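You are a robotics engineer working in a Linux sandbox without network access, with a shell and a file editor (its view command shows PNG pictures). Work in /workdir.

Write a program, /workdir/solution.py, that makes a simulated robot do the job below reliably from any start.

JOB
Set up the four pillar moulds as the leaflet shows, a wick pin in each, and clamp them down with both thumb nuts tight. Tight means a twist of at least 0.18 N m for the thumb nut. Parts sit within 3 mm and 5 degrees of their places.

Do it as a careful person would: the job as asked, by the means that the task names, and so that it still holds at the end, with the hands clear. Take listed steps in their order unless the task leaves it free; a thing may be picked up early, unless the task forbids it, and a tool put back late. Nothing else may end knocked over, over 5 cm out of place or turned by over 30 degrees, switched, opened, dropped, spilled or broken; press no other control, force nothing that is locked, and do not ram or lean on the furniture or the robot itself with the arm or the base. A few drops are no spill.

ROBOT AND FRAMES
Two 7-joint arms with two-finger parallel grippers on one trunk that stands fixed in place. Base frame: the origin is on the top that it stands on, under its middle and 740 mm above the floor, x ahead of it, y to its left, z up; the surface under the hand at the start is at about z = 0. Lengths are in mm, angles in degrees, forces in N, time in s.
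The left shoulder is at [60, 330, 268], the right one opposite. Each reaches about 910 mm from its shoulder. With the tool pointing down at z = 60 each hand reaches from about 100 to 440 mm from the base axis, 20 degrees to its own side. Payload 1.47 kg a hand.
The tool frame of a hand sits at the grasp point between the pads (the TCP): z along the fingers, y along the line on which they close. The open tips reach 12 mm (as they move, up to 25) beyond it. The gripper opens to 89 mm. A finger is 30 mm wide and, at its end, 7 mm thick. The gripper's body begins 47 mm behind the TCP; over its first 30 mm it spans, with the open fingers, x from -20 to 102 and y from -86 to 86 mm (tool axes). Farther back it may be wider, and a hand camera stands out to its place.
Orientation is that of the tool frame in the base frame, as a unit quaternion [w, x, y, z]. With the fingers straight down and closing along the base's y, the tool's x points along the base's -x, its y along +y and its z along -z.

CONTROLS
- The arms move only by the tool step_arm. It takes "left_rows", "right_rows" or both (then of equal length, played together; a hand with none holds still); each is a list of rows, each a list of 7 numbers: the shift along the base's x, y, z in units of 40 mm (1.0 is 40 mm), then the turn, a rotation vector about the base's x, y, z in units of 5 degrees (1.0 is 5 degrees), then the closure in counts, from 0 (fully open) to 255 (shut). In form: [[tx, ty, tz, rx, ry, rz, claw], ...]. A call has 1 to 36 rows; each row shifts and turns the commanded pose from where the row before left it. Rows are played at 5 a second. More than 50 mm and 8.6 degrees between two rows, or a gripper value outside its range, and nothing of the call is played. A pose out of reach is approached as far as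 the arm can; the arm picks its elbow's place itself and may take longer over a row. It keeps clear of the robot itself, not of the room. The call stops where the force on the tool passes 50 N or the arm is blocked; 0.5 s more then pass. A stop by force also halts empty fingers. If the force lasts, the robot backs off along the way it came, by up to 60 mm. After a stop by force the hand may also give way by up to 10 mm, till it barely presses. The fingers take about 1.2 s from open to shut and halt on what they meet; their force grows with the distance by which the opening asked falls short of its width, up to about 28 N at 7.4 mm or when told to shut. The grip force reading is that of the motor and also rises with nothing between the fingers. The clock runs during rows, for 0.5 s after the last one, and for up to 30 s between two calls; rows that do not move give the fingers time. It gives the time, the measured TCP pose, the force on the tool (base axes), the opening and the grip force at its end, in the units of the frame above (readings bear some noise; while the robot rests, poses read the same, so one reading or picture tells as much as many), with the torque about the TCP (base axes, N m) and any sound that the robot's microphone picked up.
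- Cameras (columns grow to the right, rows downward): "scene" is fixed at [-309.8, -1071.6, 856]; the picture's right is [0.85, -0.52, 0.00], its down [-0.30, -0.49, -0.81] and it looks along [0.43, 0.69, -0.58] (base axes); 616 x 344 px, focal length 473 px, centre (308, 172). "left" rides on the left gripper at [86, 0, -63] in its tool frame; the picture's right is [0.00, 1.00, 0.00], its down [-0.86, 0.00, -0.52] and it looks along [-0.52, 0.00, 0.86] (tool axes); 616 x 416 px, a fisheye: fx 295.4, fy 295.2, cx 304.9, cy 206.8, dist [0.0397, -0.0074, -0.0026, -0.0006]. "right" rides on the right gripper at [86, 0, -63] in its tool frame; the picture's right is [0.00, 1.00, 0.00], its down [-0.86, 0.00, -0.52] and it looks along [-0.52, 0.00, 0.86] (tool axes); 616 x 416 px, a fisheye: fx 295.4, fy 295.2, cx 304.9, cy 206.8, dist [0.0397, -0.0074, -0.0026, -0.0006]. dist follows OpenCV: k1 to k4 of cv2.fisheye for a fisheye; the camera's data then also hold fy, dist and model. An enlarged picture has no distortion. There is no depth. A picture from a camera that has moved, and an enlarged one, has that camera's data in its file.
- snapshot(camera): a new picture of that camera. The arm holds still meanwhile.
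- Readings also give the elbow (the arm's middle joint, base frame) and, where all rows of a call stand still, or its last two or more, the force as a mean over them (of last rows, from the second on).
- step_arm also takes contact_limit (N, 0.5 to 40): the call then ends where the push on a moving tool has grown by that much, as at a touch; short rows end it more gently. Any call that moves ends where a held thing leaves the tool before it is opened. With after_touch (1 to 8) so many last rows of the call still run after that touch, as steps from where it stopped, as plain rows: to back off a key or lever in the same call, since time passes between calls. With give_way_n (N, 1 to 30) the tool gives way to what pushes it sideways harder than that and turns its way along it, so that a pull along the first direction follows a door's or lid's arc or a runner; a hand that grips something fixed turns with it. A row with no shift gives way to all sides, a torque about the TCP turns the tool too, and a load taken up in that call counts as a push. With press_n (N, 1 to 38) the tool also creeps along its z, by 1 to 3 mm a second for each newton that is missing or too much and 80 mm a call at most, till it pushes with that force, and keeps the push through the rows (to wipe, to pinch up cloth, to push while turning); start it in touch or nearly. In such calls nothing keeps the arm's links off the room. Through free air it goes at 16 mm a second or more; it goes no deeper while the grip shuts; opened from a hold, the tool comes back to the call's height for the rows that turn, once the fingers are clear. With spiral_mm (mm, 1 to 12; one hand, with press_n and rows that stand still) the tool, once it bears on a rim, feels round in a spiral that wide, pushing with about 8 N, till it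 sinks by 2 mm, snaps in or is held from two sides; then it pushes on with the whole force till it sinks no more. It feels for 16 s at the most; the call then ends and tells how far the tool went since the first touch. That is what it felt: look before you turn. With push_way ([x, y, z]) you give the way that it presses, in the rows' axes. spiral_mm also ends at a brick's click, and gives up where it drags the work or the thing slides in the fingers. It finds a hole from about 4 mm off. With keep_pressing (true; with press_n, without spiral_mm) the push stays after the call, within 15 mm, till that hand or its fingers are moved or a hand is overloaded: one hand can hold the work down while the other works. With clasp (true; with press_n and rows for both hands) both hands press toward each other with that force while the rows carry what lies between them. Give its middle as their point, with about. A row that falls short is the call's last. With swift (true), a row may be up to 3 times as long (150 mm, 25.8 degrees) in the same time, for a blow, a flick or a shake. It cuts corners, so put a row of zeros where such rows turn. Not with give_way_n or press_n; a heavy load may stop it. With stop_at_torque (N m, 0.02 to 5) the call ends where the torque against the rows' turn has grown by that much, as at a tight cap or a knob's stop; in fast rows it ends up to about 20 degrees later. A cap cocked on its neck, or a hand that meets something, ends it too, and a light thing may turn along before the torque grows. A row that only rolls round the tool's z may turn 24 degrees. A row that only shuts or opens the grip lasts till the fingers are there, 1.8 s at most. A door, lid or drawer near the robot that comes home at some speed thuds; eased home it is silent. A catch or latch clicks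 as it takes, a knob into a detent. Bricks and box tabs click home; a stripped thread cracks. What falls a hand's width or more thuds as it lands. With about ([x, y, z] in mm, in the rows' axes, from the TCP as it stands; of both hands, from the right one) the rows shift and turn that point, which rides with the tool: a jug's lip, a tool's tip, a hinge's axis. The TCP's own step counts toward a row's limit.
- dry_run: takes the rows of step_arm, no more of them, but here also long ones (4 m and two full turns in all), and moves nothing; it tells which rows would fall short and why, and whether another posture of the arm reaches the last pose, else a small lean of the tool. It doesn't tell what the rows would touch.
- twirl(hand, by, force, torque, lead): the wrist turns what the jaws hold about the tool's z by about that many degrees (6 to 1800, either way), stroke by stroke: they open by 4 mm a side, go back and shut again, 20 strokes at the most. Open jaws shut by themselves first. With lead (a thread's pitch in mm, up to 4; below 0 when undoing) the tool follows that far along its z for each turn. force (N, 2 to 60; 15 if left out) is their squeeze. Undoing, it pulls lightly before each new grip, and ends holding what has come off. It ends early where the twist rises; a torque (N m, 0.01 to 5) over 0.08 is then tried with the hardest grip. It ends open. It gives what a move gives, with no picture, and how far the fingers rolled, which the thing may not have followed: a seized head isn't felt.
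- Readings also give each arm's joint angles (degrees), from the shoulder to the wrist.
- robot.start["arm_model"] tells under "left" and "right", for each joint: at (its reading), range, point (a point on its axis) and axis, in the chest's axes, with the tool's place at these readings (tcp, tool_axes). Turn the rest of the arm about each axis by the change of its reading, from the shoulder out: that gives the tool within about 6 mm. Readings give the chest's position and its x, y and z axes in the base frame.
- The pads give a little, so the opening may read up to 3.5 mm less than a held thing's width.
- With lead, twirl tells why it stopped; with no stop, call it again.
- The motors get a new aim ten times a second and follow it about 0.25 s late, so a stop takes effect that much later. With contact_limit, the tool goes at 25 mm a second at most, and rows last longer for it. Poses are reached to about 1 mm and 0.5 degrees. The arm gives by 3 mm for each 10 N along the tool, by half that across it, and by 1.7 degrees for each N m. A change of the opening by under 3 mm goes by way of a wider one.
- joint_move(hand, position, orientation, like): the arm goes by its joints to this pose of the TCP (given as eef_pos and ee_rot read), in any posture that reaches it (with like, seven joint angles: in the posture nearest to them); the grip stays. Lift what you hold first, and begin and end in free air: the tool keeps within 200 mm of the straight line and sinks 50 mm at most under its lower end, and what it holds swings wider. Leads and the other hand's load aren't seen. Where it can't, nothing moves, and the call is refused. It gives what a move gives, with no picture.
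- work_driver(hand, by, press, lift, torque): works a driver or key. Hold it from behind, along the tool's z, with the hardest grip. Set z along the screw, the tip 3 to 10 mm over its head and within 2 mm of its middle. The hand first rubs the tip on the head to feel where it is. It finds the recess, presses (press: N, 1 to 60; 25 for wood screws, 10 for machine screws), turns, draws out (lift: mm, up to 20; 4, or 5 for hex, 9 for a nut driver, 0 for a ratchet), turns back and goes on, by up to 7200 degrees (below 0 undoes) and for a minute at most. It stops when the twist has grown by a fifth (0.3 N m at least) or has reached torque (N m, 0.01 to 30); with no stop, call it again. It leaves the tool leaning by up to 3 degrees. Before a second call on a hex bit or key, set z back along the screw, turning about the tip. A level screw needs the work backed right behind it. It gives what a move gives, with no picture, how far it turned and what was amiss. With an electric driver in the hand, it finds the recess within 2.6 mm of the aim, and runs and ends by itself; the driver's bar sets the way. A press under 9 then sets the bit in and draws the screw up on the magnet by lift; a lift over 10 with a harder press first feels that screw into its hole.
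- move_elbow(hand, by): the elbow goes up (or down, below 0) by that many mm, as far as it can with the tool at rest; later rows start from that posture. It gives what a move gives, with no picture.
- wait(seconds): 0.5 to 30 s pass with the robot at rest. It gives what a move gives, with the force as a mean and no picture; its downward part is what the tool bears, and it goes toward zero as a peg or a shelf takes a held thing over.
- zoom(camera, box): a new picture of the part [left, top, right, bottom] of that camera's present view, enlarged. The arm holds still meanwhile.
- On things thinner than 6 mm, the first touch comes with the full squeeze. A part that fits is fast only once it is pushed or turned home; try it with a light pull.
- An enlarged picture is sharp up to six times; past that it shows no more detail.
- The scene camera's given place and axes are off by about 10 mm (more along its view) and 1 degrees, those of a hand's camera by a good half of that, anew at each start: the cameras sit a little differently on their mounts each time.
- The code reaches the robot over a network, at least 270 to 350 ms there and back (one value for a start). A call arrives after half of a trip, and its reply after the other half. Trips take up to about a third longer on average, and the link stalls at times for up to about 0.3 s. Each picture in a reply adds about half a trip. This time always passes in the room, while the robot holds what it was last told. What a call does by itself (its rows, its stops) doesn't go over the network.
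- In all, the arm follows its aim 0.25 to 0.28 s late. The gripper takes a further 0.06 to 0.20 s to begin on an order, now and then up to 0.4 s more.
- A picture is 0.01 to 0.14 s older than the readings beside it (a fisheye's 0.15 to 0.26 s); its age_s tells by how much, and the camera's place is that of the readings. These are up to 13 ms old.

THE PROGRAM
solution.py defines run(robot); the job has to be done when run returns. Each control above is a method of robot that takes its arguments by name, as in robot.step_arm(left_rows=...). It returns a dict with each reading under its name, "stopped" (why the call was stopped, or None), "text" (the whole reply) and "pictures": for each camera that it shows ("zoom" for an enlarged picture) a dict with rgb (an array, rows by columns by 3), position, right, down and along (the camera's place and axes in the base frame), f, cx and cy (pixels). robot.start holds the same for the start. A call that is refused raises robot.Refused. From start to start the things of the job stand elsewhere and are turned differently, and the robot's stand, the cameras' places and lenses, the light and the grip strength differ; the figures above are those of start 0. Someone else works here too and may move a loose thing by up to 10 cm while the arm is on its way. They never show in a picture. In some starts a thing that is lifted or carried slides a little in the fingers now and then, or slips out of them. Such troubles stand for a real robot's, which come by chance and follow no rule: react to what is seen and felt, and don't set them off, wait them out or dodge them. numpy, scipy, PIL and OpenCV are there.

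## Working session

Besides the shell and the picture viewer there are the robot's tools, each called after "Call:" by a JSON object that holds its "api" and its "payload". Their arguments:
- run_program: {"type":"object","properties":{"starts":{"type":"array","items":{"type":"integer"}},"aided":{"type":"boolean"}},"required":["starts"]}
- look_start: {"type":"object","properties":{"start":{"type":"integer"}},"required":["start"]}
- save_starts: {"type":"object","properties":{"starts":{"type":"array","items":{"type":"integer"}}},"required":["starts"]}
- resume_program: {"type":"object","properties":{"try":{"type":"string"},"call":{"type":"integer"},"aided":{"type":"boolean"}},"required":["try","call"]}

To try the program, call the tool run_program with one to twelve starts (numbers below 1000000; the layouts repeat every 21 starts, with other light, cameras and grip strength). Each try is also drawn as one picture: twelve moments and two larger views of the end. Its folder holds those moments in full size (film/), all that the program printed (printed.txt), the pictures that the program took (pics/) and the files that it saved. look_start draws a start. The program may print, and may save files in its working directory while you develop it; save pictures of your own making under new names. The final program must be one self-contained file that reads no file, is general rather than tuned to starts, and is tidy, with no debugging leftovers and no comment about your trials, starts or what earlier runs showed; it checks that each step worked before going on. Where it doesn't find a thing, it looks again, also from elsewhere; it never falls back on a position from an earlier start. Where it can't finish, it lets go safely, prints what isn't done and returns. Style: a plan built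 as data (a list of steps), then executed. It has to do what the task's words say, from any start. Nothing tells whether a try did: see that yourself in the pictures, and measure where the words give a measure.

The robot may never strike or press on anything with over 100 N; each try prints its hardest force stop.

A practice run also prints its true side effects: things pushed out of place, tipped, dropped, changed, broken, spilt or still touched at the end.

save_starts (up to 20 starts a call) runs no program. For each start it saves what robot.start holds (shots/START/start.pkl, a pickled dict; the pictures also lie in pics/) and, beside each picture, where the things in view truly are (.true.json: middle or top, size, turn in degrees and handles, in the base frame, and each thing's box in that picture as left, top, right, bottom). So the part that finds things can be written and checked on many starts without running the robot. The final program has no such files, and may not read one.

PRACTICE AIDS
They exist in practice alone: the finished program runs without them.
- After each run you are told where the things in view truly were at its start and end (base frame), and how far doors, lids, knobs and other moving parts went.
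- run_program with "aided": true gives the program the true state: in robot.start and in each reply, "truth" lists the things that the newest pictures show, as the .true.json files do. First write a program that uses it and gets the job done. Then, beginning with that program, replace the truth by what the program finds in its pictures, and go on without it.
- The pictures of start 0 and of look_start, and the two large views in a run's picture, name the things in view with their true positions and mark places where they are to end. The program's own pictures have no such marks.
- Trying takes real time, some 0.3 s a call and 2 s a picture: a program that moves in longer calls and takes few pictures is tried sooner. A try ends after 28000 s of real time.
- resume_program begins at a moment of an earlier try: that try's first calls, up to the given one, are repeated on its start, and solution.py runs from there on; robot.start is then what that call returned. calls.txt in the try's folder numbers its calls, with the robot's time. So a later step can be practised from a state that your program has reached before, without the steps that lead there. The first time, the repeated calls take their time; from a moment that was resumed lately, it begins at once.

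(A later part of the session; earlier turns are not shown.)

```bash
cd /workdir; ls; wc -l src/*.py; cat dev/build.sh; cat dev/dbg.py
```

```text
__pycache__
data
dev
pics
runs
shots
solution.py
src
start0
   135 src/a_geometry.py
   234 src/b_kit.py
    41 src/c_hand.py
   247 src/d_vision.py
   214 src/e_arm.py
   303 src/f_survey.py
   205 src/g_scene.py
   276 src/h_hands.py
    77 src/i_survey.py
   363 src/j_job.py
    85 src/k_plan.py
  2180 total
#!/bin/bash
# usage: build.sh [extra.py]  -> solution.py = src/*.py (+ extra)
cd /workdir; cat src/*.py $@ > solution.py; python3 -m py_compile solution.py && wc -l solution.py
import pickle
np.set_printoptions(precision=2,suppress=True,linewidth=200)
_N=[0]
_C=[0]; _call=Link.call
def _counted(self,control,**k):
    _C[0]+=1; return _call(self,control,**k)
Link.call=_counted
def _P(p): return (p.at,p.axes)
def dump_state(job):
    h=job.hands; sc=job.scene
    pickle.dump(dict(parts=[(p.kind,p.colour,_P(p.pose)) for p in sc.parts],leaflet=_P(sc.leaflet),solid=np.packbits(sc.clutter.solid),shape=sc.clutter.solid.shape,
        filled={k:sc.parts.index(p) for k,p in job.filled.items()},side=h.arm and h.arm.side,
        arms={s:(a.mount.error,np.mean(a.biases,axis=0),a.claw,{k:v for k,v in a.lens.items() if k!='rgb'}) for s,a in h.arms.items()}),open('s%04d.pkl'%_C[0],'wb'))
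def log(*a,view=None,items=(),quiet=False,job=None):
    if quiet: return
    tag=''
    if job: dump_state(job); tag='call %d t=%d'%(_C[0],job.hands.link.readings['time'])
    if view is not None:
        _N[0]+=1; tag='[%03d]'%_N[0]
        im=view.rgb.copy()
        cv2.drawContours(im,cv2.findContours(view.open_pixels,cv2.RETR_LIST,cv2.CHAIN_APPROX_NONE)[0],-1,(0,255,255),1)
        for shape,pose in items:
            P=shape.seen_from(pose.inverse().apply(view.eye.at),np.linalg.norm(view.eye.at-pose.at)<.45*view.focal[0])[0]
            if len(P):
              for u,v in view.project(pose.apply(P)):
                if 0<=u<im.shape[1] and 0<=v<im.shape[0]: cv2.circle(im,(int(round(u)),int(round(v))),1,(255,0,255),-1)
        cv2.putText(im,tag+str(a[0]),(5,20),0,.7,(255,255,0),2)
        cv2.imwrite('o%03d.jpg'%_N[0],im[...,::-1])
        pickle.dump(dict(rgb=view.rgb,position=view.given.at,right=view.given.axes[:,0],down=view.given.axes[:,1],along=view.given.axes[:,2],f=view.focal[0],fy=view.focal[1],cx=view.centre[0],cy=view.centre[1],dist=view.distortion,model='fisheye' if view.distortion is not None else None,error=view.mount.error,opening=view.opening,poses=[(p.at,p.axes) for _,p in items]),open('v%03d.pkl'%_N[0],'wb'))
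    open('log.txt','a').write(' '.join(str(round(x,2)) if isinstance(x,float) else str(x) for x in (*a,tag))+'\n')
```

```bash
cd /workdir; cat src/a_geometry.py src/b_kit.py src/c_hand.py
```

```text
"""Set up the pillar mould kit: feet, wick pins, tubes, caps, clamp bar and thumb nuts.

The hand cameras survey the table and calibrate themselves on the coloured parts.
The leaflet's steps are then laid out as a plan and carried out one by one; each
part is found again just before it is gripped, measured in the hand, set in by
touch and checked in a picture.  Lengths are in mm and angles in degrees.
"""
from copy import copy
from dataclasses import dataclass, field
from functools import lru_cache

import cv2
import numpy as np
from scipy import ndimage
from scipy.optimize import least_squares
from scipy.spatial import ConvexHull
from scipy.spatial.transform import Rotation

# ------------------------------------------------------------------ geometry

UP = np.array([0.0, 0.0, 1.0])
POINTING_DOWN = np.diag([-1.0, 1.0, -1.0])


def turn(vector):
    """Rotation matrix of a rotation vector in degrees."""
    return cv2.Rodrigues(np.radians(np.asarray(vector, float)))[0]


def turn_y(angle):
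    c, s = np.cos(np.radians(angle)), np.sin(np.radians(angle))
    return np.array([[c, 0, s], [0, 1, 0], [-s, 0, c]])


def turn_z(angle):
    c, s = np.cos(np.radians(angle)), np.sin(np.radians(angle))
    return np.array([[c, -s, 0], [s, c, 0], [0, 0, 1]])


def turn_between(start, end):
    """Rotation vector (degrees, base axes) that takes one orientation to another."""
    return Rotation.from_matrix(end @ start.T).as_rotvec(degrees=True)


def heading(vector):
    return float(np.degrees(np.arctan2(vector[1], vector[0])))


def wrap(angle):
    return (angle + 180) % 360 - 180


def unit(vector):
    return vector / np.maximum(np.linalg.norm(vector, axis=-1, keepdims=True), 1e-9)


def apart(a, b):
    """Distance between two points as seen from above."""
    return float(np.hypot(a[0] - b[0], a[1] - b[1]))


@dataclass
class Pose:
    """A frame: its origin and its axes (as columns)."""
    at: np.ndarray
    axes: np.ndarray = field(default_factory=lambda: np.eye(3))

    def __post_init__(self):
        self.at = np.array(self.at, float)

    def __matmul__(self, other):
        return Pose(self.apply(other.at), self.axes @ other.axes)

    def apply(self, points):
        return np.asarray(points, float) @ self.axes.T + self.at

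    def inverse(self):
        return Pose(-self.at @ self.axes, self.axes.T)

    def shifted(self, by):
        return Pose(self.at + by, self.axes)

    def nudged(self, change):
        """Shifted by change[:3] and turned about its origin by change[3:]."""
        return Pose(self.at + change[:3], turn(change[3:]) @ self.axes)

    @property
    def yaw(self):
        return heading(self.axes[:, 0])

    @property
    def lean(self):
        """Angle of its z from the vertical."""
        return float(np.degrees(np.arccos(np.clip(self.axes[2, 2], -1, 1))))


def outside(*gaps):
    """Distance from a box, given the signed distances from its faces; below zero inside."""
    gaps = np.stack(np.broadcast_arrays(*gaps))
    return np.linalg.norm(np.maximum(gaps, 0), axis=0) + np.minimum(gaps.max(axis=0), 0)


@dataclass
class Block:
    """A solid from the table up to `top`, on a rectangle that is rounded out by `radius`."""
    at: np.ndarray
    radius: float
    top: float
    half: tuple = (0, 0)
    yaw: float = 0.0

    def beside(self, points):
        local = np.abs((points[..., :2] - self.at[:2]) @ turn_z(self.yaw)[:2, :2]) - self.half
        return outside(local[..., 0], local[..., 1]) - self.radius

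    def distance(self, points):
        return outside(self.beside(points), points[..., 2] - self.top)

    def is_under(self, point):
        """Whether it is a round thing in the same stack as a point."""
        return apart(self.at, point) < 5 and max(self.half) < 10


def surface(hulls, spacing):
    """Points all over the convex hulls of these sets of corners."""
    points = []
    for corners in hulls:
        for a, b, c in corners[ConvexHull(corners).simplices]:
            count = int(np.linalg.norm([a - b, b - c, c - a], axis=1).max() / spacing * 1.5) + 1
            u, v = np.triu_indices(count + 1)
            points.append(a + np.outer(u / count, b - a) + np.outer(1 - v / count, c - a))
    points = np.concatenate(points)
    return points[np.unique(np.rint(points / spacing), axis=0, return_index=True)[1]]


# ------------------------------------------------------------------- the kit

COLOURS = ("red", "yellow", "green", "blue")
RINGS = ("foot", "cap")
RING_RADIUS = dict(zip(COLOURS, (29.0, 26.0, 23.0, 20.0)))
TUBE_RADIUS = dict(zip(COLOURS, (24.0, 21.0, 18.0, 15.0)))
RECESS_AT = dict(zip(COLOURS, (-100.0, -26.0, 42.0, 104.0)))   # along the plate
HEIGHT = {"foot": 20.0, "pin": 100.0, "tube": 90.0, "cap": 14.0, "bar": 14.0, "nut": 16.8, "plate": 16.0}
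PLATE_HALF = (165.0, 45.0)
BAR_HALF = (162.0, 8.0)
STUD_AT, STUD_RADIUS, STUD_TOP = 150.0, 3.0, 140.0
RECESS_PLAY = 0.9
PIN_RADIUS, DISC_RADIUS, DISC_HEIGHT = 2.45, 11.0, 4.0
TUBE_WALL = 2.7
HOLE_RADIUS, CHAMFER = 4.3, 0.25
NUT_RADIUS, BOSS_RADIUS, BOSS_HEIGHT, PITCH = 14.6, 7.8, 7.3, 1.0
LEAFLET_HALF, LEAFLET_LENGTH, LEAFLET_LEAN = 210.0, 297.0, 28.3
LEAFLET_DEPTH = 195.0    # its stand reaches back to the wall
SEAT_Z = {"foot": 10.0, "pin": 15.0, "tube": 20.0, "cap": 102.0, "bar": 116.0, "nut": 136.2}     # underside, in place
ENTRY_Z = {"foot": 16.0, "pin": 20.0, "tube": 30.0, "cap": 111.0, "bar": 140.0, "nut": 140.0}   # where it begins to fit
CLAMPED_Z = 130.0        # the underside of a nut that is screwed down
GRIP_Z = {"foot": 8.0, "pin": 55.0, "tube": 62.0, "cap": 2.5, "bar": 2.5, "nut": 5.0}            # finger tips, on the part


OUTLINE, CREASE, DETAIL = range(3)     # an edge counts in the outline only, wherever it shows, or only from close by


class Shape:
    """The edges of a part in its own frame, whose origin is the middle of its underside.

    An edge is a row of points, each with its tangent and the normals of the two
    faces that meet there.  `channel` and `sign` tell how the outline stands out.
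    """

    def __init__(self, channel="grey", sign=0):
        self.channel, self.sign = channel, sign
        self.samples = np.zeros((0, 4, 3))
        self.roles = np.zeros(0, int)
        self.walls = []

    def add(self, points, tangents, face_a, face_b, role):
        rows = np.stack(np.broadcast_arrays(points, tangents, face_a, face_b), axis=1)
        self.samples = np.concatenate([self.samples, rows])
        self.roles = np.concatenate([self.roles, np.full(len(rows), role)])
        return self

    def circle(self, radius, z, role=OUTLINE, face=1, x=0.0, count=64):
        angle = (np.arange(count) + 0.5) * 2 * np.pi / count
        out = np.column_stack([np.cos(angle), np.sin(angle), np.zeros(count)])
        return self.add(out * radius + [x, 0, z], np.cross(UP, out), face * UP, out, role)

    def hole(self, radius, z, role=CREASE, face=1, x=0.0, count=48):
        self.circle(radius, z, role, face, x, count).samples[-count:, 3] = face * UP
        return self

    def wall(self, radius, low, high, count=10, taper=0.0):
        heights = np.linspace(low, high, count + 2)[1:-1]
        self.walls.append((radius - taper * (heights - low), heights, taper))
        return self

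    def cylinder(self, radius, low, high):
        return self.circle(radius, high, DETAIL).circle(radius, low, face=-1).wall(radius, low, high, 3)

    def box(self, half_x, half_y, height, spacing, role):
        half, eye = np.array([half_x, half_y, height / 2]), np.eye(3)
        for along in range(3):
            a, b = (along + 1) % 3, (along + 2) % 3
            count = max(4, int(2 * half[along] / spacing))
            row = np.outer(np.linspace(-1, 1, count + 2)[1:-1] * half[along], eye[along]) + UP * height / 2
            for face_a in (eye[a], -eye[a]):
                for face_b in (eye[b], -eye[b]):
                    self.add(row + (face_a + face_b) * half, eye[along], face_a, face_b, role)
        return self

    def seen_from(self, eye, close):
        """Points, tangents, outward directions and contrast signs of the edges that show."""
        points, tangents, face_a, face_b = self.samples.transpose(1, 0, 2)
        front_a, front_b = (np.sum((eye - points) * face, axis=1) > 0 for face in (face_a, face_b))
        outline = front_a != front_b
        shown = outline | front_a & ((self.roles == CREASE) | (self.roles == DETAIL) & close)
        rows = [(points[shown], tangents[shown], (face_a + face_b)[shown], self.sign * outline[shown])]
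        distance = np.hypot(*eye[:2])
        for radii, heights, taper in self.walls:
            cosine = (radii[0] - taper * (eye[2] - heights[0])) / max(distance, 1e-6)
            for side in (-1, 1) if abs(cosine) < 0.77 else ():
                angle = np.arctan2(eye[1], eye[0]) + side * np.arccos(cosine)
                out = np.tile([np.cos(angle), np.sin(angle), 0], (len(heights), 1))
                rows.append((out * radii[:, None] + np.outer(heights, UP), UP - taper * out,
                             out, np.full(len(heights), self.sign)))
        return [np.concatenate(column) for column in zip(*rows)]


def disc_shape():
    return (Shape().circle(DISC_RADIUS - 0.3, DISC_HEIGHT - 0.2, DETAIL, count=40)
            .circle(DISC_RADIUS - 0.1, 0.5, face=-1, count=40))


@lru_cache
def shape_of(kind, colour=None, sunk=False):
    height = HEIGHT[kind]
    if kind in RINGS:
        radius = RING_RADIUS[colour]
        shape = Shape(colour, 1).cylinder(radius - 0.15, 5.0 if sunk else 1.3 if kind == "foot" else 0.3, height - 0.3)
        if kind == "foot":
            return shape.hole(radius - 3.15, height, DETAIL)
        return (shape.hole(radius - 7.05, height, DETAIL).hole(radius - 3.2, 0, DETAIL, face=-1)
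                .hole(7.5, height, DETAIL, count=20).hole(3.15, height, DETAIL, count=20))
    if kind == "tube":
        radius = TUBE_RADIUS[colour]
        return (Shape().circle(radius - 0.3, height, CREASE, count=48).hole(radius - TUBE_WALL, height, count=64)
                .circle(radius, 0, face=-1, count=48).hole(radius - TUBE_WALL, 0, face=-1).wall(radius, 0, height, count=14))
    if kind == "pin":
        return (disc_shape().wall(PIN_RADIUS, DISC_HEIGHT, height - 6, count=18)
                .wall(PIN_RADIUS, height - 5, height, count=10, taper=0.36).circle(0.7, height, count=24))
    if kind == "nut":
        return (Shape("light", -1).circle(NUT_RADIUS - 1, height).circle(NUT_RADIUS, BOSS_HEIGHT, face=-1)
                .wall(NUT_RADIUS, BOSS_HEIGHT, height - 1, 3).hole(3.3, height, DETAIL, count=40)
                .hole(BOSS_RADIUS, 0, DETAIL, face=-1, count=24).hole(3.3, 0, DETAIL, face=-1, count=24))
    if kind == "bar":
        shape = Shape().box(BAR_HALF[0] - CHAMFER, BAR_HALF[1] - CHAMFER, height, 6, DETAIL)
        for x in (-STUD_AT, STUD_AT):
            shape.hole(HOLE_RADIUS, height, x=x, count=16).hole(HOLE_RADIUS, 0, x=x, count=16, face=-1)
        return shape
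    shape = Shape("light", -1).box(*PLATE_HALF, height, 6, OUTLINE)
    for colour in COLOURS:
        shape.hole(RING_RADIUS[colour] + RECESS_PLAY, height, x=RECESS_AT[colour])
    return shape


def leaflet_shape():
    up, front, side = turn_y(LEAFLET_LEAN) @ UP, turn_y(LEAFLET_LEAN) @ [-1, 0, 0], np.array([0.0, 1, 0])
    shape, share = Shape(), np.linspace(0, 1, 30)[:, None]
    for end in (-1, 1):
        shape.add(end * LEAFLET_HALF * side + share * LEAFLET_LENGTH * up, up, front, end * side, CREASE)
        shape.add((2 * share - 1) * LEAFLET_HALF * side + (end > 0) * LEAFLET_LENGTH * up, side, front, end * up, CREASE)
    return shape


LEAFLET_SHAPE = leaflet_shape()
HELD_PIN_SHAPE = disc_shape().wall(PIN_RADIUS, 12, 45, count=5)
STUD_SHAPE = Shape().hole(2.0, 0, count=24).circle(STUD_RADIUS, -1.5, count=24).wall(STUD_RADIUS, -24, -2)


@dataclass(eq=False)
class Part:
    kind: str
    colour: str = None       # for a tube: the colour of the foot that it fits
    pose: Pose = None

    def __str__(self):
        return f"{self.colour} {self.kind}" if self.colour else self.kind

    @property
    def shape(self):
        in_recess = self.kind == "foot" and self.pose is not None and abs(self.pose.at[2] - SEAT_Z["foot"]) < 3
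        return shape_of(self.kind, self.colour, in_recess)

    @property
    def height(self):
        return HEIGHT[self.kind]

    @property
    def radius(self):
        if self.kind in RINGS:
            return RING_RADIUS[self.colour]
        if self.kind == "tube":
            return TUBE_RADIUS[self.colour]
        return {"pin": PIN_RADIUS, "nut": NUT_RADIUS, "bar": BAR_HALF[1], "plate": PLATE_HALF[1]}[self.kind]

    @property
    def width(self):
        """The width at which the fingers hold it."""
        return self.height if self.kind == "bar" and not self.upright else 2 * self.radius

    @property
    def upright(self):
        return self.pose.lean < 20

    @property
    def middle(self):
        return self.middle_at(self.pose)

    @property
    def top(self):
        return self.outline(self.pose)[:, 2].max()

    def middle_at(self, pose):
        return pose.apply(UP * self.height / 2)

    def centred(self, frame, axes):
        """Its pose when its middle is at a frame's origin and it has these axes in that frame."""
        return frame @ Pose(0 * UP, axes) @ Pose(-UP * self.height / 2)

    def outline(self, pose):
        """Its corner points, were it at this pose."""
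        return pose.apply(np.concatenate(self.hulls()))

    def flipped(self, pose):
        """The pose in which it takes up the same room, end for end."""
        return pose @ Pose(UP * self.height, turn_y(180))

    def blocks(self):
        """The room that it takes up."""
        at, yaw = self.pose.at, self.pose.yaw
        if self.kind == "plate":
            return [Block(at, 0, self.height, PLATE_HALF, yaw)] \
                + [Block(self.pose.apply([x, 0, 0]), STUD_RADIUS, STUD_TOP) for x in (-STUD_AT, STUD_AT)]
        top = self.top
        if self.kind == "bar":
            return [Block(self.middle, 0, top, BAR_HALF, yaw)]
        tip = self.pose.apply(UP * self.height)
        body = Block(self.middle, self.radius, top, (apart(at, tip) / 2, 0), heading(tip - at))
        return [body, Block(at, DISC_RADIUS, at[2] + (DISC_HEIGHT if self.upright else DISC_RADIUS))] if self.kind == "pin" else [body]

    def overlaps(self, pose):
        """Whether something else at this pose would stand where this part does."""
        return min(block.beside(pose.at) for block in self.blocks()) < 6

    def coincides(self, other):
        """Whether a like part is in the same place."""
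        return self.kind == other.kind and np.linalg.norm(self.middle - other.middle) < 8

    def hulls(self):
        """Corner points of its convex pieces, in its own frame."""
        rim = self.shape.samples[:, 0]
        if self.kind == "plate":
            stud = STUD_SHAPE.samples[:, 0] * [1, 1, 0]
            return [rim] + [np.concatenate([stud + [x, 0, z] for z in (0, STUD_TOP)]) for x in (-STUD_AT, STUD_AT)]
        if self.kind == "pin":
            disc = rim[rim[:, 2] < 10]
            return [disc, np.concatenate([disc * [0.25, 0.25, 0] + UP * z for z in (0, self.height)])]
        return [rim]


# ---------------------------------------------------------- the hand's shape

CAMERA_ON_TOOL = Pose([86, 0, -63], np.array([[0, -0.8561, -0.5168], [1, 0, 0], [0, -0.5168, 0.8561]]))
FULL_OPENING = 89.0


def tip_reach(opening):
    """How far the finger tips stand beyond the TCP."""
    return float(np.sqrt(55.0 ** 2 - (opening / 2 - 9.7) ** 2) - 29.9)


def finger_hulls(opening):
    """Corner points of the convex pieces of both fingers, in the tool frame."""
    gap, tip = opening / 2, tip_reach(opening)
    knuckle = (np.interp(opening, [0, 47, 89], [52, 72, 86]), np.interp(opening, [0, 47, 89], [-36, -46, -63]))
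    pad = [(15, gap, tip), (15, gap + 7.5, tip), (15, gap, tip - 33), (15, gap + 13, tip - 33)]
    links = [(15, gap + 1, tip - 33), (15, gap + 15, tip - 33), (15, min(gap + 2, 30), -46), (9, *knuckle),
             (9, knuckle[0] - 4, knuckle[1] + 8), (9, 50, knuckle[1] - 22)]
    return [np.array([(sx * x, sy * y, z) for x, y, z in piece for sx in (-1, 1)])
            for piece in (pad, links) for sy in (-1, 1)]


def slab(*levels):
    """Corner points of a convex piece, given as (z, x from, x to, half width in y) at some levels."""
    return np.array([(x, sy * y, z) for z, x0, x1, y in levels for x in (x0, x1) for sy in (-1, 1)], float)


PALM_HULL = slab((-45, -21, 21, 51), (-100, -24, 24, 51), (-145, -24, 24, 43))
BODY_HULLS = [PALM_HULL,
              slab((-45, -22, 22, 25), (-100, -32, 32, 20), (-145, -37, 37, 18)),
              slab((-76, -57, -30, 15), (-113, -57, -30, 15)),                      # connector box
              slab((-59, 88, 94, 15), (-72, 70, 103, 15), (-93, 80, 100, 15)),      # camera
              slab((-80, 74, 80, 6), (-108, 30, 50, 6), (-120, 30, 34, 6)),         # its stalk
              slab((-145, -38, 38, 50), (-270, -45, 45, 50))]                       # wrist


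@lru_cache
def hand_points(opening, spacing):
    return surface(finger_hulls(opening) + BODY_HULLS, spacing)
```

```bash
cd /workdir; cat src/d_vision.py src/e_arm.py
```

```text
# ------------------------------------------------- pictures and edge fitting

CHANNELS = {"red": (0.45, -0.55, -0.55), "yellow": (0.15, 0.15, -1.0), "green": (-0.9, 0.5, -0.25),
            "blue": (-0.75, -0.35, 0.45), "light": (0.33, 0.34, 0.33)}
SHIFT_X, SHIFT_Y, SHIFT_Z, TURN_X, TURN_Y, TURN_Z = np.eye(6)
FLAT = [SHIFT_X, SHIFT_Y]


class Mount:
    """What is learnt about a hand's camera: how it sits (shift and turn), and its arm's offset."""

    def __init__(self):
        self.error = np.zeros(9)


class View:
    """A picture of a hand camera, with its place and the pixels that the fingers hide."""

    def __init__(self, picture, mount, opening=FULL_OPENING):
        self.mount = mount
        self.rgb = picture["rgb"]
        axes = np.column_stack([picture[name] for name in ("right", "down", "along")])
        self.given = Pose(picture["position"], Rotation.from_matrix(axes).as_matrix())
        self.focal = np.array([picture["f"], picture.get("fy", picture["f"])])
        self.centre = np.array([picture["cx"], picture["cy"]])
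        self.distortion = picture.get("dist") if picture.get("model") == "fisheye" else None
        self.opening = opening
        self.open_pixels = self.mask_hand()

    @property
    def eye(self):
        error = self.mount.error
        return (self.given @ Pose(error[:3], turn(error[3:6]))).shifted(error[6:])

    @property
    def tool(self):
        return (self.given @ CAMERA_ON_TOOL.inverse()).shifted(self.mount.error[6:])

    def project(self, points):
        eye = self.eye
        local = (points - eye.at) @ eye.axes
        if self.distortion is None:
            return self.centre + self.focal * local[..., :2] / np.maximum(local[..., 2:], 1e-3)
        radius = np.hypot(local[..., :1], local[..., 1:2]) + 1e-9
        angle = np.arctan2(radius, local[..., 2:])
        bent = angle * np.polyval([*self.distortion[::-1], 1], np.minimum(angle, 1.3) ** 2)
        return self.centre + self.focal * local[..., :2] * bent / radius

    def frame_mask(self):
        rows, columns = self.rgb.shape[:2]
        mask = np.zeros((rows, columns), np.uint8)
        mask[3:-3, 3:-3] = 1
        if self.distortion is not None:
            v, u = np.mgrid[:rows, :columns]
            mask[np.hypot(u - self.centre[0], v - self.centre[1]) > 1.07 * self.focal[0]] = 0
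        return mask

    def mask_hand(self):
        return self.blank(self.frame_mask(), finger_hulls(self.opening) + [PALM_HULL], self.tool)

    def blank(self, mask, hulls, pose, margin=1.2):
        for hull in hulls:
            grown = hull + margin * np.sign(hull - hull.mean(axis=0))
            pixels = np.clip(self.project(pose.apply(grown)), -5000, 5000).astype(np.int32)
            cv2.fillConvexPoly(mask, cv2.convexHull(pixels), 0)
        return mask

    def without(self, parts):
        """The same view with these parts blanked from it."""
        view = copy(self)
        view.open_pixels = self.open_pixels.copy()
        for part in parts:
            view.blank(view.open_pixels, part.hulls(), part.pose, 3)
        return view

    def sample(self, image, pixels, smooth=True):
        flat = np.clip(pixels, -9, 2000).astype(np.float32).reshape(len(pixels), -1, 2)
        values = cv2.remap(image, flat, None, cv2.INTER_LINEAR if smooth else cv2.INTER_NEAREST)
        return values.reshape(pixels.shape[:-1] + image.shape[2:])

    def shows(self, pixels):
        return self.sample(self.open_pixels, pixels, smooth=False) > 0


def hidden_by(blocks, eye, points):
    """Which points lie behind one of the blocks."""
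    hidden = np.zeros(len(points), bool)
    ray = eye - points
    for block in blocks:
        below_top = (block.top - points[:, 2]) / np.maximum(ray[:, 2], 1e-3)
        nearest = np.sum((block.at - points)[:, :2] * ray[:, :2], axis=1) / (np.sum(ray[:, :2] ** 2, axis=1) + 1e-9)
        for share in (np.minimum(nearest, below_top), below_top):
            hidden |= (below_top > 0.005) & (block.beside(points + np.clip(share, 0.005, 1)[:, None] * ray) < 0)
    return hidden


class Scan:
    """The edge strength along short lines across a shape's edges, as one view shows them."""

    def __init__(self, view, shape, pose, reach, blocks=()):
        self.view, eye = view, view.eye
        points, tangents, outward, signs = shape.seen_from(
            pose.inverse().apply(eye.at), np.linalg.norm(eye.at - pose.at) < 0.45 * view.focal[0])
        world = pose.apply(points)
        pixels = view.project(world)
        keep = view.shows(pixels) & ~hidden_by(blocks, eye.at, world) if len(points) else np.zeros(0, bool)
        self.count = int(keep.sum())
        self.share = self.count / max(len(points), 1)
        if self.count < 8:
            self.count = 0
            return
        self.points, world, self.pixels, signs = points[keep], world[keep], pixels[keep], signs[keep]
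        along = unit(view.project(world + 0.1 * tangents[keep] @ pose.axes.T) - self.pixels)
        across = along[:, ::-1] * [1, -1]
        out = view.project(world + 0.1 * outward[keep] @ pose.axes.T) - self.pixels
        self.across = across * np.where(np.sum(across * out, axis=1) < 0, -1, 1)[:, None]
        self.scale = float(np.median(np.linalg.norm(world - eye.at, axis=1)) / view.focal[0])    # mm a pixel
        steps = int(2 * reach / self.scale) + 8
        self.offsets = np.arange(-steps, steps + 1) * 0.5
        lines = self.pixels[:, None] + self.offsets[:, None] * self.across[:, None]
        width = np.clip(0.5 / self.scale, 0.7, 2.5)
        rgb = np.mean([view.sample(view.rgb, lines + side * width * along[:, None]) for side in (-1, 0, 1)], axis=0)
        blur = np.clip(0.35 / self.scale, 1.3, 3.0)
        slope = ndimage.gaussian_filter1d(rgb, blur, axis=1, order=1, mode="nearest") * blur
        if shape.channel == "grey":
            strength = np.sqrt(np.mean(slope ** 2, axis=2))
        else:
            slope = slope @ CHANNELS[shape.channel]
            strength = np.where(signs[:, None] == 0, np.abs(slope), np.maximum(-signs[:, None] * slope, 0))
        self.strength = strength / (0.012 * (rgb.mean(axis=(1, 2))[:, None] + 40)) * view.shows(lines)

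    def misfit(self, pose, found):
        """Distances (mm) from the shape's edges at this pose to the found ones."""
        moved = self.view.project(pose.apply(self.points)) - self.pixels
        return (np.sum(moved * self.across, axis=1) - found) * self.scale

    def gradient(self, pose, freedoms):
        return np.column_stack([self.misfit(pose.nudged(0.1 * freedom), 0) / 0.1 for freedom in freedoms])

    def votes(self, shifts, coarseness):
        """Summed support for each row of edge shifts (mm)."""
        support = self.strength / (self.strength + 2.5)
        support = ndimage.maximum_filter1d(support, 1 + 2 * int(coarseness / self.scale), axis=1)
        column = np.rint(2 * shifts / self.scale).astype(int) + len(self.offsets) // 2
        return support[np.arange(self.count), np.clip(column, 0, len(self.offsets) - 1)].sum(axis=1)

    def peaks(self, spread):
        """Offset (pixels) and weight of the clearest edge near each point."""
        middle = self.strength[:, 1:-1]
        is_peak = (middle >= self.strength[:, :-2]) & (middle > self.strength[:, 2:])
        nearness = np.exp(-0.5 * (self.offsets[1:-1] / max(spread / self.scale, 1.2)) ** 2)
        best = np.argmax(is_peak * np.sqrt(middle) * nearness, axis=1) + 1
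        left, top, right = (self.strength[np.arange(self.count), best + k] for k in (-1, 0, 1))
        found = self.offsets[best] + 0.25 * np.clip((right - left) / np.maximum(2 * top - left - right, 1e-6), -1, 1)
        return found, np.clip(top - 0.7, 0, 1) * is_peak[np.arange(self.count), best - 1]


@dataclass
class Fit:
    pose: Pose
    quality: float = 0.0     # share of the edges in view that were found where they belong
    points: int = 0
    scans: tuple = ()

    @property
    def share(self):
        """How much of the shape was in sight in the best of the views."""
        return max((scan.share for scan in self.scans), default=0.0)


def fit(shape, pose, views, freedoms, spans, blocks=(), guesses=1):
    """Move a shape till its edges lie on those in the views.

    `freedoms` are the ways in which it may move (rows for Pose.nudged) and `spans` how far it
    is searched along each; a span of 0 leaves that freedom to the final, local adjustment.
    With several `guesses`, that many rough matches and the given pose are followed up.
    """
    freedoms, spans = np.array(freedoms, float), np.array(spans, float)
    size = np.abs(shape.samples[:, 0]).max()
    lever = np.linalg.norm(freedoms[:, :3], axis=1) + np.radians(np.linalg.norm(freedoms[:, 3:], axis=1)) * size

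    def scans_at(reach):
        return [scan for scan in (Scan(view, shape, pose, reach, blocks) for view in views) if scan.count]

    if (spans * lever).max() > 0.6:
        scans = scans_at(np.linalg.norm(spans * lever))
        if not scans:
            return Fit(pose)
        cells = 8 if np.count_nonzero(spans) < 4 else 4
        grid = np.stack(np.meshgrid(*[np.linspace(-span, span, 2 * cells + 1 if span else 1) for span in spans]), -1)
        grid = grid.reshape(-1, len(spans))
        coarseness = (spans * lever).max() / cells
        votes = sum(scan.votes(grid @ scan.gradient(pose, freedoms).T, coarseness) for scan in scans)
        votes = votes - 1e-3 * np.abs(grid).sum(axis=1)
        fits = [fit(shape, pose, views, freedoms, spans * 0, blocks)] if guesses > 1 else []
        for _ in range(guesses):
            best = grid[np.argmax(votes)]
            votes[np.all(np.abs(grid - best) <= 0.3 * spans, axis=1)] = 0
            fits.append(fit(shape, pose.nudged(best @ freedoms), views, freedoms, spans * 0.25, blocks))
        return max(fits, key=lambda found: found.quality - 0.01 * np.linalg.norm(found.pose.at - pose.at))
    for spread in (0.7, 0.5, 0.35, 0.25):
        scans = scans_at(1.5)
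        if not scans:
            return Fit(pose)
        found = [scan.peaks(spread) for scan in scans]
        gradient = np.vstack([scan.gradient(pose, freedoms) for scan in scans])
        gap = np.concatenate([offset * scan.scale for scan, (offset, _) in zip(scans, found)])
        blur = np.concatenate([np.full(scan.count, max(spread, 0.6 * scan.scale)) for scan in scans])
        clarity = np.concatenate([weight for _, weight in found])
        change = np.zeros(len(freedoms))
        for _ in range(4):
            weight = clarity / (blur ** 2 + (gap - gradient @ change) ** 2) ** 2 * blur ** 2
            change = np.linalg.solve(gradient.T * weight @ gradient + 0.3 * np.diag(lever ** 2), gradient.T * weight @ gap)
        pose = pose.nudged(change @ freedoms)
    close = np.abs(gap - gradient @ change) < np.maximum(0.5, 1.7 * blur)
    return Fit(pose, float(np.mean(clarity * close)), len(gap), scans)


def calibrate(mounts, sightings):
    """Adjust the camera mounts and the places of upright parts together.

    `sightings` pairs each part with the scans in which it was found.
    """
    rows = [(index, scan, *scan.peaks(max(0.5, 1.2 * scan.scale)))
            for index, (_, scans) in enumerate(sightings) for scan in scans]
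    prior = np.tile([4, 4, 8, 0.6, 0.6, 0.6, 0.5, 0.5, 0.5], len(mounts))
    starts = [part.pose for part, _ in sightings]

    def unpack(values):
        for mount, error in zip(mounts, values[:len(prior)].reshape(-1, 9)):
            mount.error = error.copy()
        return [start.shifted([*shift, 0]) for start, shift in zip(starts, values[len(prior):].reshape(-1, 2))]

    def misfit(values):
        poses = unpack(values)
        gaps = [scan.misfit(poses[index], found) * clarity / (0.25 + 0.4 * scan.scale)
                for index, scan, found, clarity in rows]
        gaps = np.concatenate(gaps)
        return np.concatenate([0.3 * np.sign(gaps) * np.sqrt(np.log1p(gaps ** 2)), values[:len(prior)] / prior,
                               values[len(prior):] / 20])

    first = np.concatenate([mount.error for mount in mounts] + [np.zeros(2 * len(sightings))])
    solution = least_squares(lambda step: misfit(first + step - 1), np.ones(len(first)), diff_step=1e-3, max_nfev=8)
    for (part, _), pose in zip(sightings, unpack(first + solution.x - 1)):
        part.pose = pose


# ------------------------------------------------------------------ the arms

SIDES = ("left", "right")
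OTHER = {"left": "right", "right": "left"}
SHOULDER = {"left": np.array([60.0, 330, 268]), "right": np.array([60.0, -330, 268])}
JOINT_SIGNS = {"left": np.array([-1, 1, -1, 1, -1, 1, -1]), "right": np.ones(7)}
JOINT_RANGES = np.array([[-175, 175], [-116, 118], [-175, 175], [-3, 181], [-175, 175], [-95, 178], [-175, 175]])
ROBOT_BLOCKS = [Block(np.zeros(3), 52, 48), Block(np.array([5.0, 0, 0]), 12, 125, (38, 18)),     # mast and columns
                *(Block(at, radius, top) for at in SHOULDER.values() for radius, top in ((64, 16), (48, 330)))]
UPPER_ARM, FOREARM, WRIST = np.array([52.5, 0, 293]), np.array([-77.5, 0, 342.5]), np.array([-76, 0, 246.8])
CLAW_STEP = 0.349        # mm of opening for each count of closure


class Trouble(Exception):
    """A step did not go as it should have."""


class Stuck(Exception):
    """The job cannot go on."""


def tool_pose(at, yaw, tilt=0.0):
    """The tool pointing down; at yaw 0 its camera is on the robot's side, and a tilt lifts the camera."""
    return Pose(at, turn_z(yaw) @ turn_y(tilt) @ POINTING_DOWN)


def posture(side, pose):
    """The easiest elbow-up joint angles for a tool pose and their strain, or None."""
    def about(axis, angles):
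        return Rotation.from_rotvec(np.outer(angles, np.eye(3)[axis])).as_matrix()

    def dot(a, b):
        return np.sum(a * b, axis=1, keepdims=True)

    def frame(first, second):
        return np.stack([first, second, np.cross(first, second)], axis=2)

    roll = np.radians(np.tile(np.arange(-168, 169, 3.0), 2))
    branch = np.repeat([1, -1], len(roll) // 2)[:, None]
    hand = pose.axes @ np.diag([-1, -1, 1]) @ about(2, -roll)
    wrist = pose.at - hand @ WRIST - SHOULDER[side]
    bend = (dot(wrist, wrist)[:, 0] - UPPER_ARM @ UPPER_ARM - FOREARM @ FOREARM) \
        / (2 * np.linalg.norm(UPPER_ARM) * np.linalg.norm(FOREARM))
    elbow = np.arccos(np.clip(bend, -1, 1)) + np.arctan2(*UPPER_ARM[::2]) - np.arctan2(*FOREARM[::2])
    forearm = about(1, elbow)
    line, own_line = unit(wrist), unit(UPPER_ARM + forearm @ FOREARM)
    own_side = forearm[:, :, 2] - dot(forearm[:, :, 2], own_line) * own_line
    pitch_axis = hand[:, :, 1] - dot(hand[:, :, 1], line) * line
    swing = -dot(forearm[:, :, 2], own_line) * dot(hand[:, :, 1], line) \
        / np.sqrt(dot(own_side, own_side) * dot(pitch_axis, pitch_axis) + 1e-12)
    sideways = np.clip(swing, -1, 1) * unit(pitch_axis) \
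        + branch * np.sqrt(np.clip(1 - swing ** 2, 0, 1)) * np.cross(line, unit(pitch_axis))
    upper = frame(line, sideways) @ frame(own_line, unit(own_side)).transpose(0, 2, 1)
    rest = (upper @ forearm).transpose(0, 2, 1) @ hand
    way = np.where(upper[:, 2, 0] > 0, -1, 1)
    joints = np.degrees(np.column_stack([
        np.arctan2(way * upper[:, 1, 2], way * upper[:, 0, 2]), way * np.arccos(np.clip(upper[:, 2, 2], -1, 1)),
        np.arctan2(way * upper[:, 2, 1], -way * upper[:, 2, 0]), elbow,
        np.arctan2(-rest[:, 0, 1], rest[:, 1, 1]), np.arctan2(-rest[:, 2, 0], rest[:, 2, 2]), roll]))
    usable = (np.abs(bend) < 0.995) & (np.abs(swing[:, 0]) <= 1) & ((upper @ UPPER_ARM)[:, 2] > 60) \
        & np.all((joints > JOINT_RANGES[:, 0] + 2) & (joints < JOINT_RANGES[:, 1] - 2), axis=1)
    if not usable.any():
        return None
    size = np.abs(joints[usable])
    strain = size[:, 2] + size[:, 4] + 3 * np.maximum(size[:, 3] - 170, 0) + 2 * np.maximum(45 - size[:, 3], 0) \
        + np.maximum(size[:, 6] - 150, 0)
    return joints[usable][np.argmin(strain)] * JOINT_SIGNS[side], float(strain.min())


class Link:
    """The way to the robot; it keeps the newest readings."""

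    def __init__(self, robot):
        self.robot, self.readings = robot, robot.start

    def call(self, control, **arguments):
        reply = getattr(self.robot, control)(**arguments)
        if "left_eef_pos" in reply:
            self.readings = reply
        return reply


class Arm:
    """One arm with its gripper and camera.  Poses are in the frame that the cameras agree on."""

    def __init__(self, link, side):
        self.link, self.side = link, side
        self.mount = Mount()
        self.claw = 0.0
        self.biases = []
        self.lens = link.readings["pictures"][side]
        self.view_of(self.lens)

    def reading(self, name):
        return np.array(self.link.readings[f"{self.side}_{name}"], float)

    @property
    def bias(self):
        return np.mean(self.biases, axis=0) + self.mount.error[6:]

    @property
    def pose(self):
        axes = Rotation.from_quat(np.roll(self.reading("ee_rot"), -1)).as_matrix()
        return Pose(self.reading("eef_pos") + self.bias, axes)

    @property
    def opening(self):
        return float(self.reading("grip_width"))

    def is_wound_up(self, by):
        """Whether the elbow has drifted so many degrees farther round than it need be."""
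        joints, best = np.abs(self.reading("joint angles")), posture(self.side, self.pose)
        return best is None or joints[0] > 160 or joints[2] > abs(best[0][2]) + by

    def view_of(self, picture):
        view = View(picture, self.mount, self.opening)
        self.biases.append(view.tool.at - self.mount.error[6:] - self.reading("eef_pos"))
        return view

    def snapshot(self):
        return self.view_of(self.link.call("snapshot", camera=self.side)["pictures"][self.side])

    def zoom(self, points):
        """An enlarged picture that takes in these points."""
        camera = (self.pose @ CAMERA_ON_TOOL).shifted(-self.mount.error[6:])
        whole = View({**self.lens, "position": camera.at, **dict(zip(("right", "down", "along"), camera.axes.T))},
                     self.mount)
        limit = np.array(whole.rgb.shape[1::-1])
        pixels = np.clip(whole.project(points), 0, limit)
        half = np.clip(np.ptp(pixels, axis=0).max() / 2 + 6, 50, limit[1] / 2)
        middle = np.clip((pixels.min(axis=0) + pixels.max(axis=0)) / 2, half, limit - half)
        box = [int(value) for value in (*(middle - half), *(middle + half))]
        return self.view_of(self.link.call("zoom", camera=self.side, box=box)["pictures"]["zoom"])

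    def rows_along(self, poses, stride=42.0, swing=8.0):
        """Rows for step_arm that lead from the present pose through these poses."""
        poses = [self.pose, *poses]
        moves = np.array([[*(b.at - a.at), *turn_between(a.axes, b.axes)] for a, b in zip(poses, poses[1:])])
        lengths = np.maximum(np.linalg.norm(moves[:, :3], axis=1) / stride, np.linalg.norm(moves[:, 3:], axis=1) / swing)
        rows = []
        for move, count in zip(moves, np.maximum(np.ceil(lengths), 1).astype(int)):
            rows += [[*(move[:3] / count / 40), *(move[3:] / count / 5), self.claw]] * count
        return [[float(value) for value in row] for row in rows]

    def play(self, rows, **options):
        """Play rows; tells why they were stopped, if they were."""
        for first in range(0, len(rows), 36):
            reply = self.link.call("step_arm", **{f"{self.side}_rows": rows[first:first + 36]}, **options)
            if reply["stopped"]:
                log("stopped", reply["stopped"], reply.get("sound"), quiet="contact_limit" in options)
                return reply["stopped"]
        return None

    def still(self, count=1, **options):
        return self.play([[0, 0, 0, 0, 0, 0, self.claw]] * count, **options)

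    def move(self, *poses, stride=42.0, swing=8.0):
        """Go through free air."""
        stopped = self.play(self.rows_along(poses, stride, swing))
        if stopped or np.linalg.norm(self.pose.at - poses[-1].at) > 8:
            log("short", self.pose.at, poses[-1].at, self.reading("joint angles"), self.link.readings["text"][-200:].replace("\n", " "))
            raise Trouble(f"the {self.side} arm did not get through ({stopped})")

    def feel(self, pose, limit, stride=4.0):
        """Go toward a pose till the tool meets something; tells whether it did."""
        return self.play(self.rows_along([pose], stride, 2.0), contact_limit=limit) is not None

    def settle(self, pose, within=0.35):
        """Take out what the last move fell short by."""
        for gain in (1.0, 0.7, 0.7):
            now = self.pose
            change = np.concatenate([pose.at - now.at, turn_between(now.axes, pose.axes)])
            if np.linalg.norm(change * [1, 1, 0.4, 1.2, 1.2, 1.2]) < within:
                return
            self.move(now.nudged(gain * change))

    def reaches(self, poses):
        """Whether the arm could go through these poses."""
        rows = self.rows_along(poses, 1000.0, 90.0)
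        reply = self.link.call("dry_run", **{f"{self.side}_rows": rows})
        log("dry", len(rows), reply["text"][:300], quiet="fall short" not in reply["text"])
        return "fall short" not in reply["text"]

    def jump(self, pose):
        """Go by the joints into the easiest posture for a pose in free air; tells whether it could."""
        best = posture(self.side, pose)
        if best is None:
            return False
        try:
            reply = self.link.call("joint_move", hand=self.side, position=(pose.at - self.bias).tolist(),
                                   orientation=np.roll(Rotation.from_matrix(pose.axes).as_quat(), 1).tolist(),
                                   like=best[0].tolist())
        except self.link.robot.Refused:
            return False
        if reply["stopped"]:
            raise Trouble(f"the {self.side} arm did not get through ({reply['stopped']})")
        return True

    def twirl(self, degrees, **options):
        """Screw what lies between the fingers in or out; tells why that stopped early, if it did."""
        reply = self.link.call("twirl", hand=self.side, by=float(degrees), lead=float(np.sign(degrees) * PITCH), **options)
        log("twirl", degrees, reply.get("fingers rolled"), reply["stopped"], reply.get("heard"), self.pose.at, self.opening, reply["time"])
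        self.aim_fingers(max(self.opening, 42))
        return reply["stopped"]

    def aim_fingers(self, opening):
        """The opening that the next rows ask for."""
        self.claw = float(np.clip((FULL_OPENING - opening) / CLAW_STEP, 0, 255))

    def set_fingers(self, opening):
        self.aim_fingers(opening)
        self.still()
```

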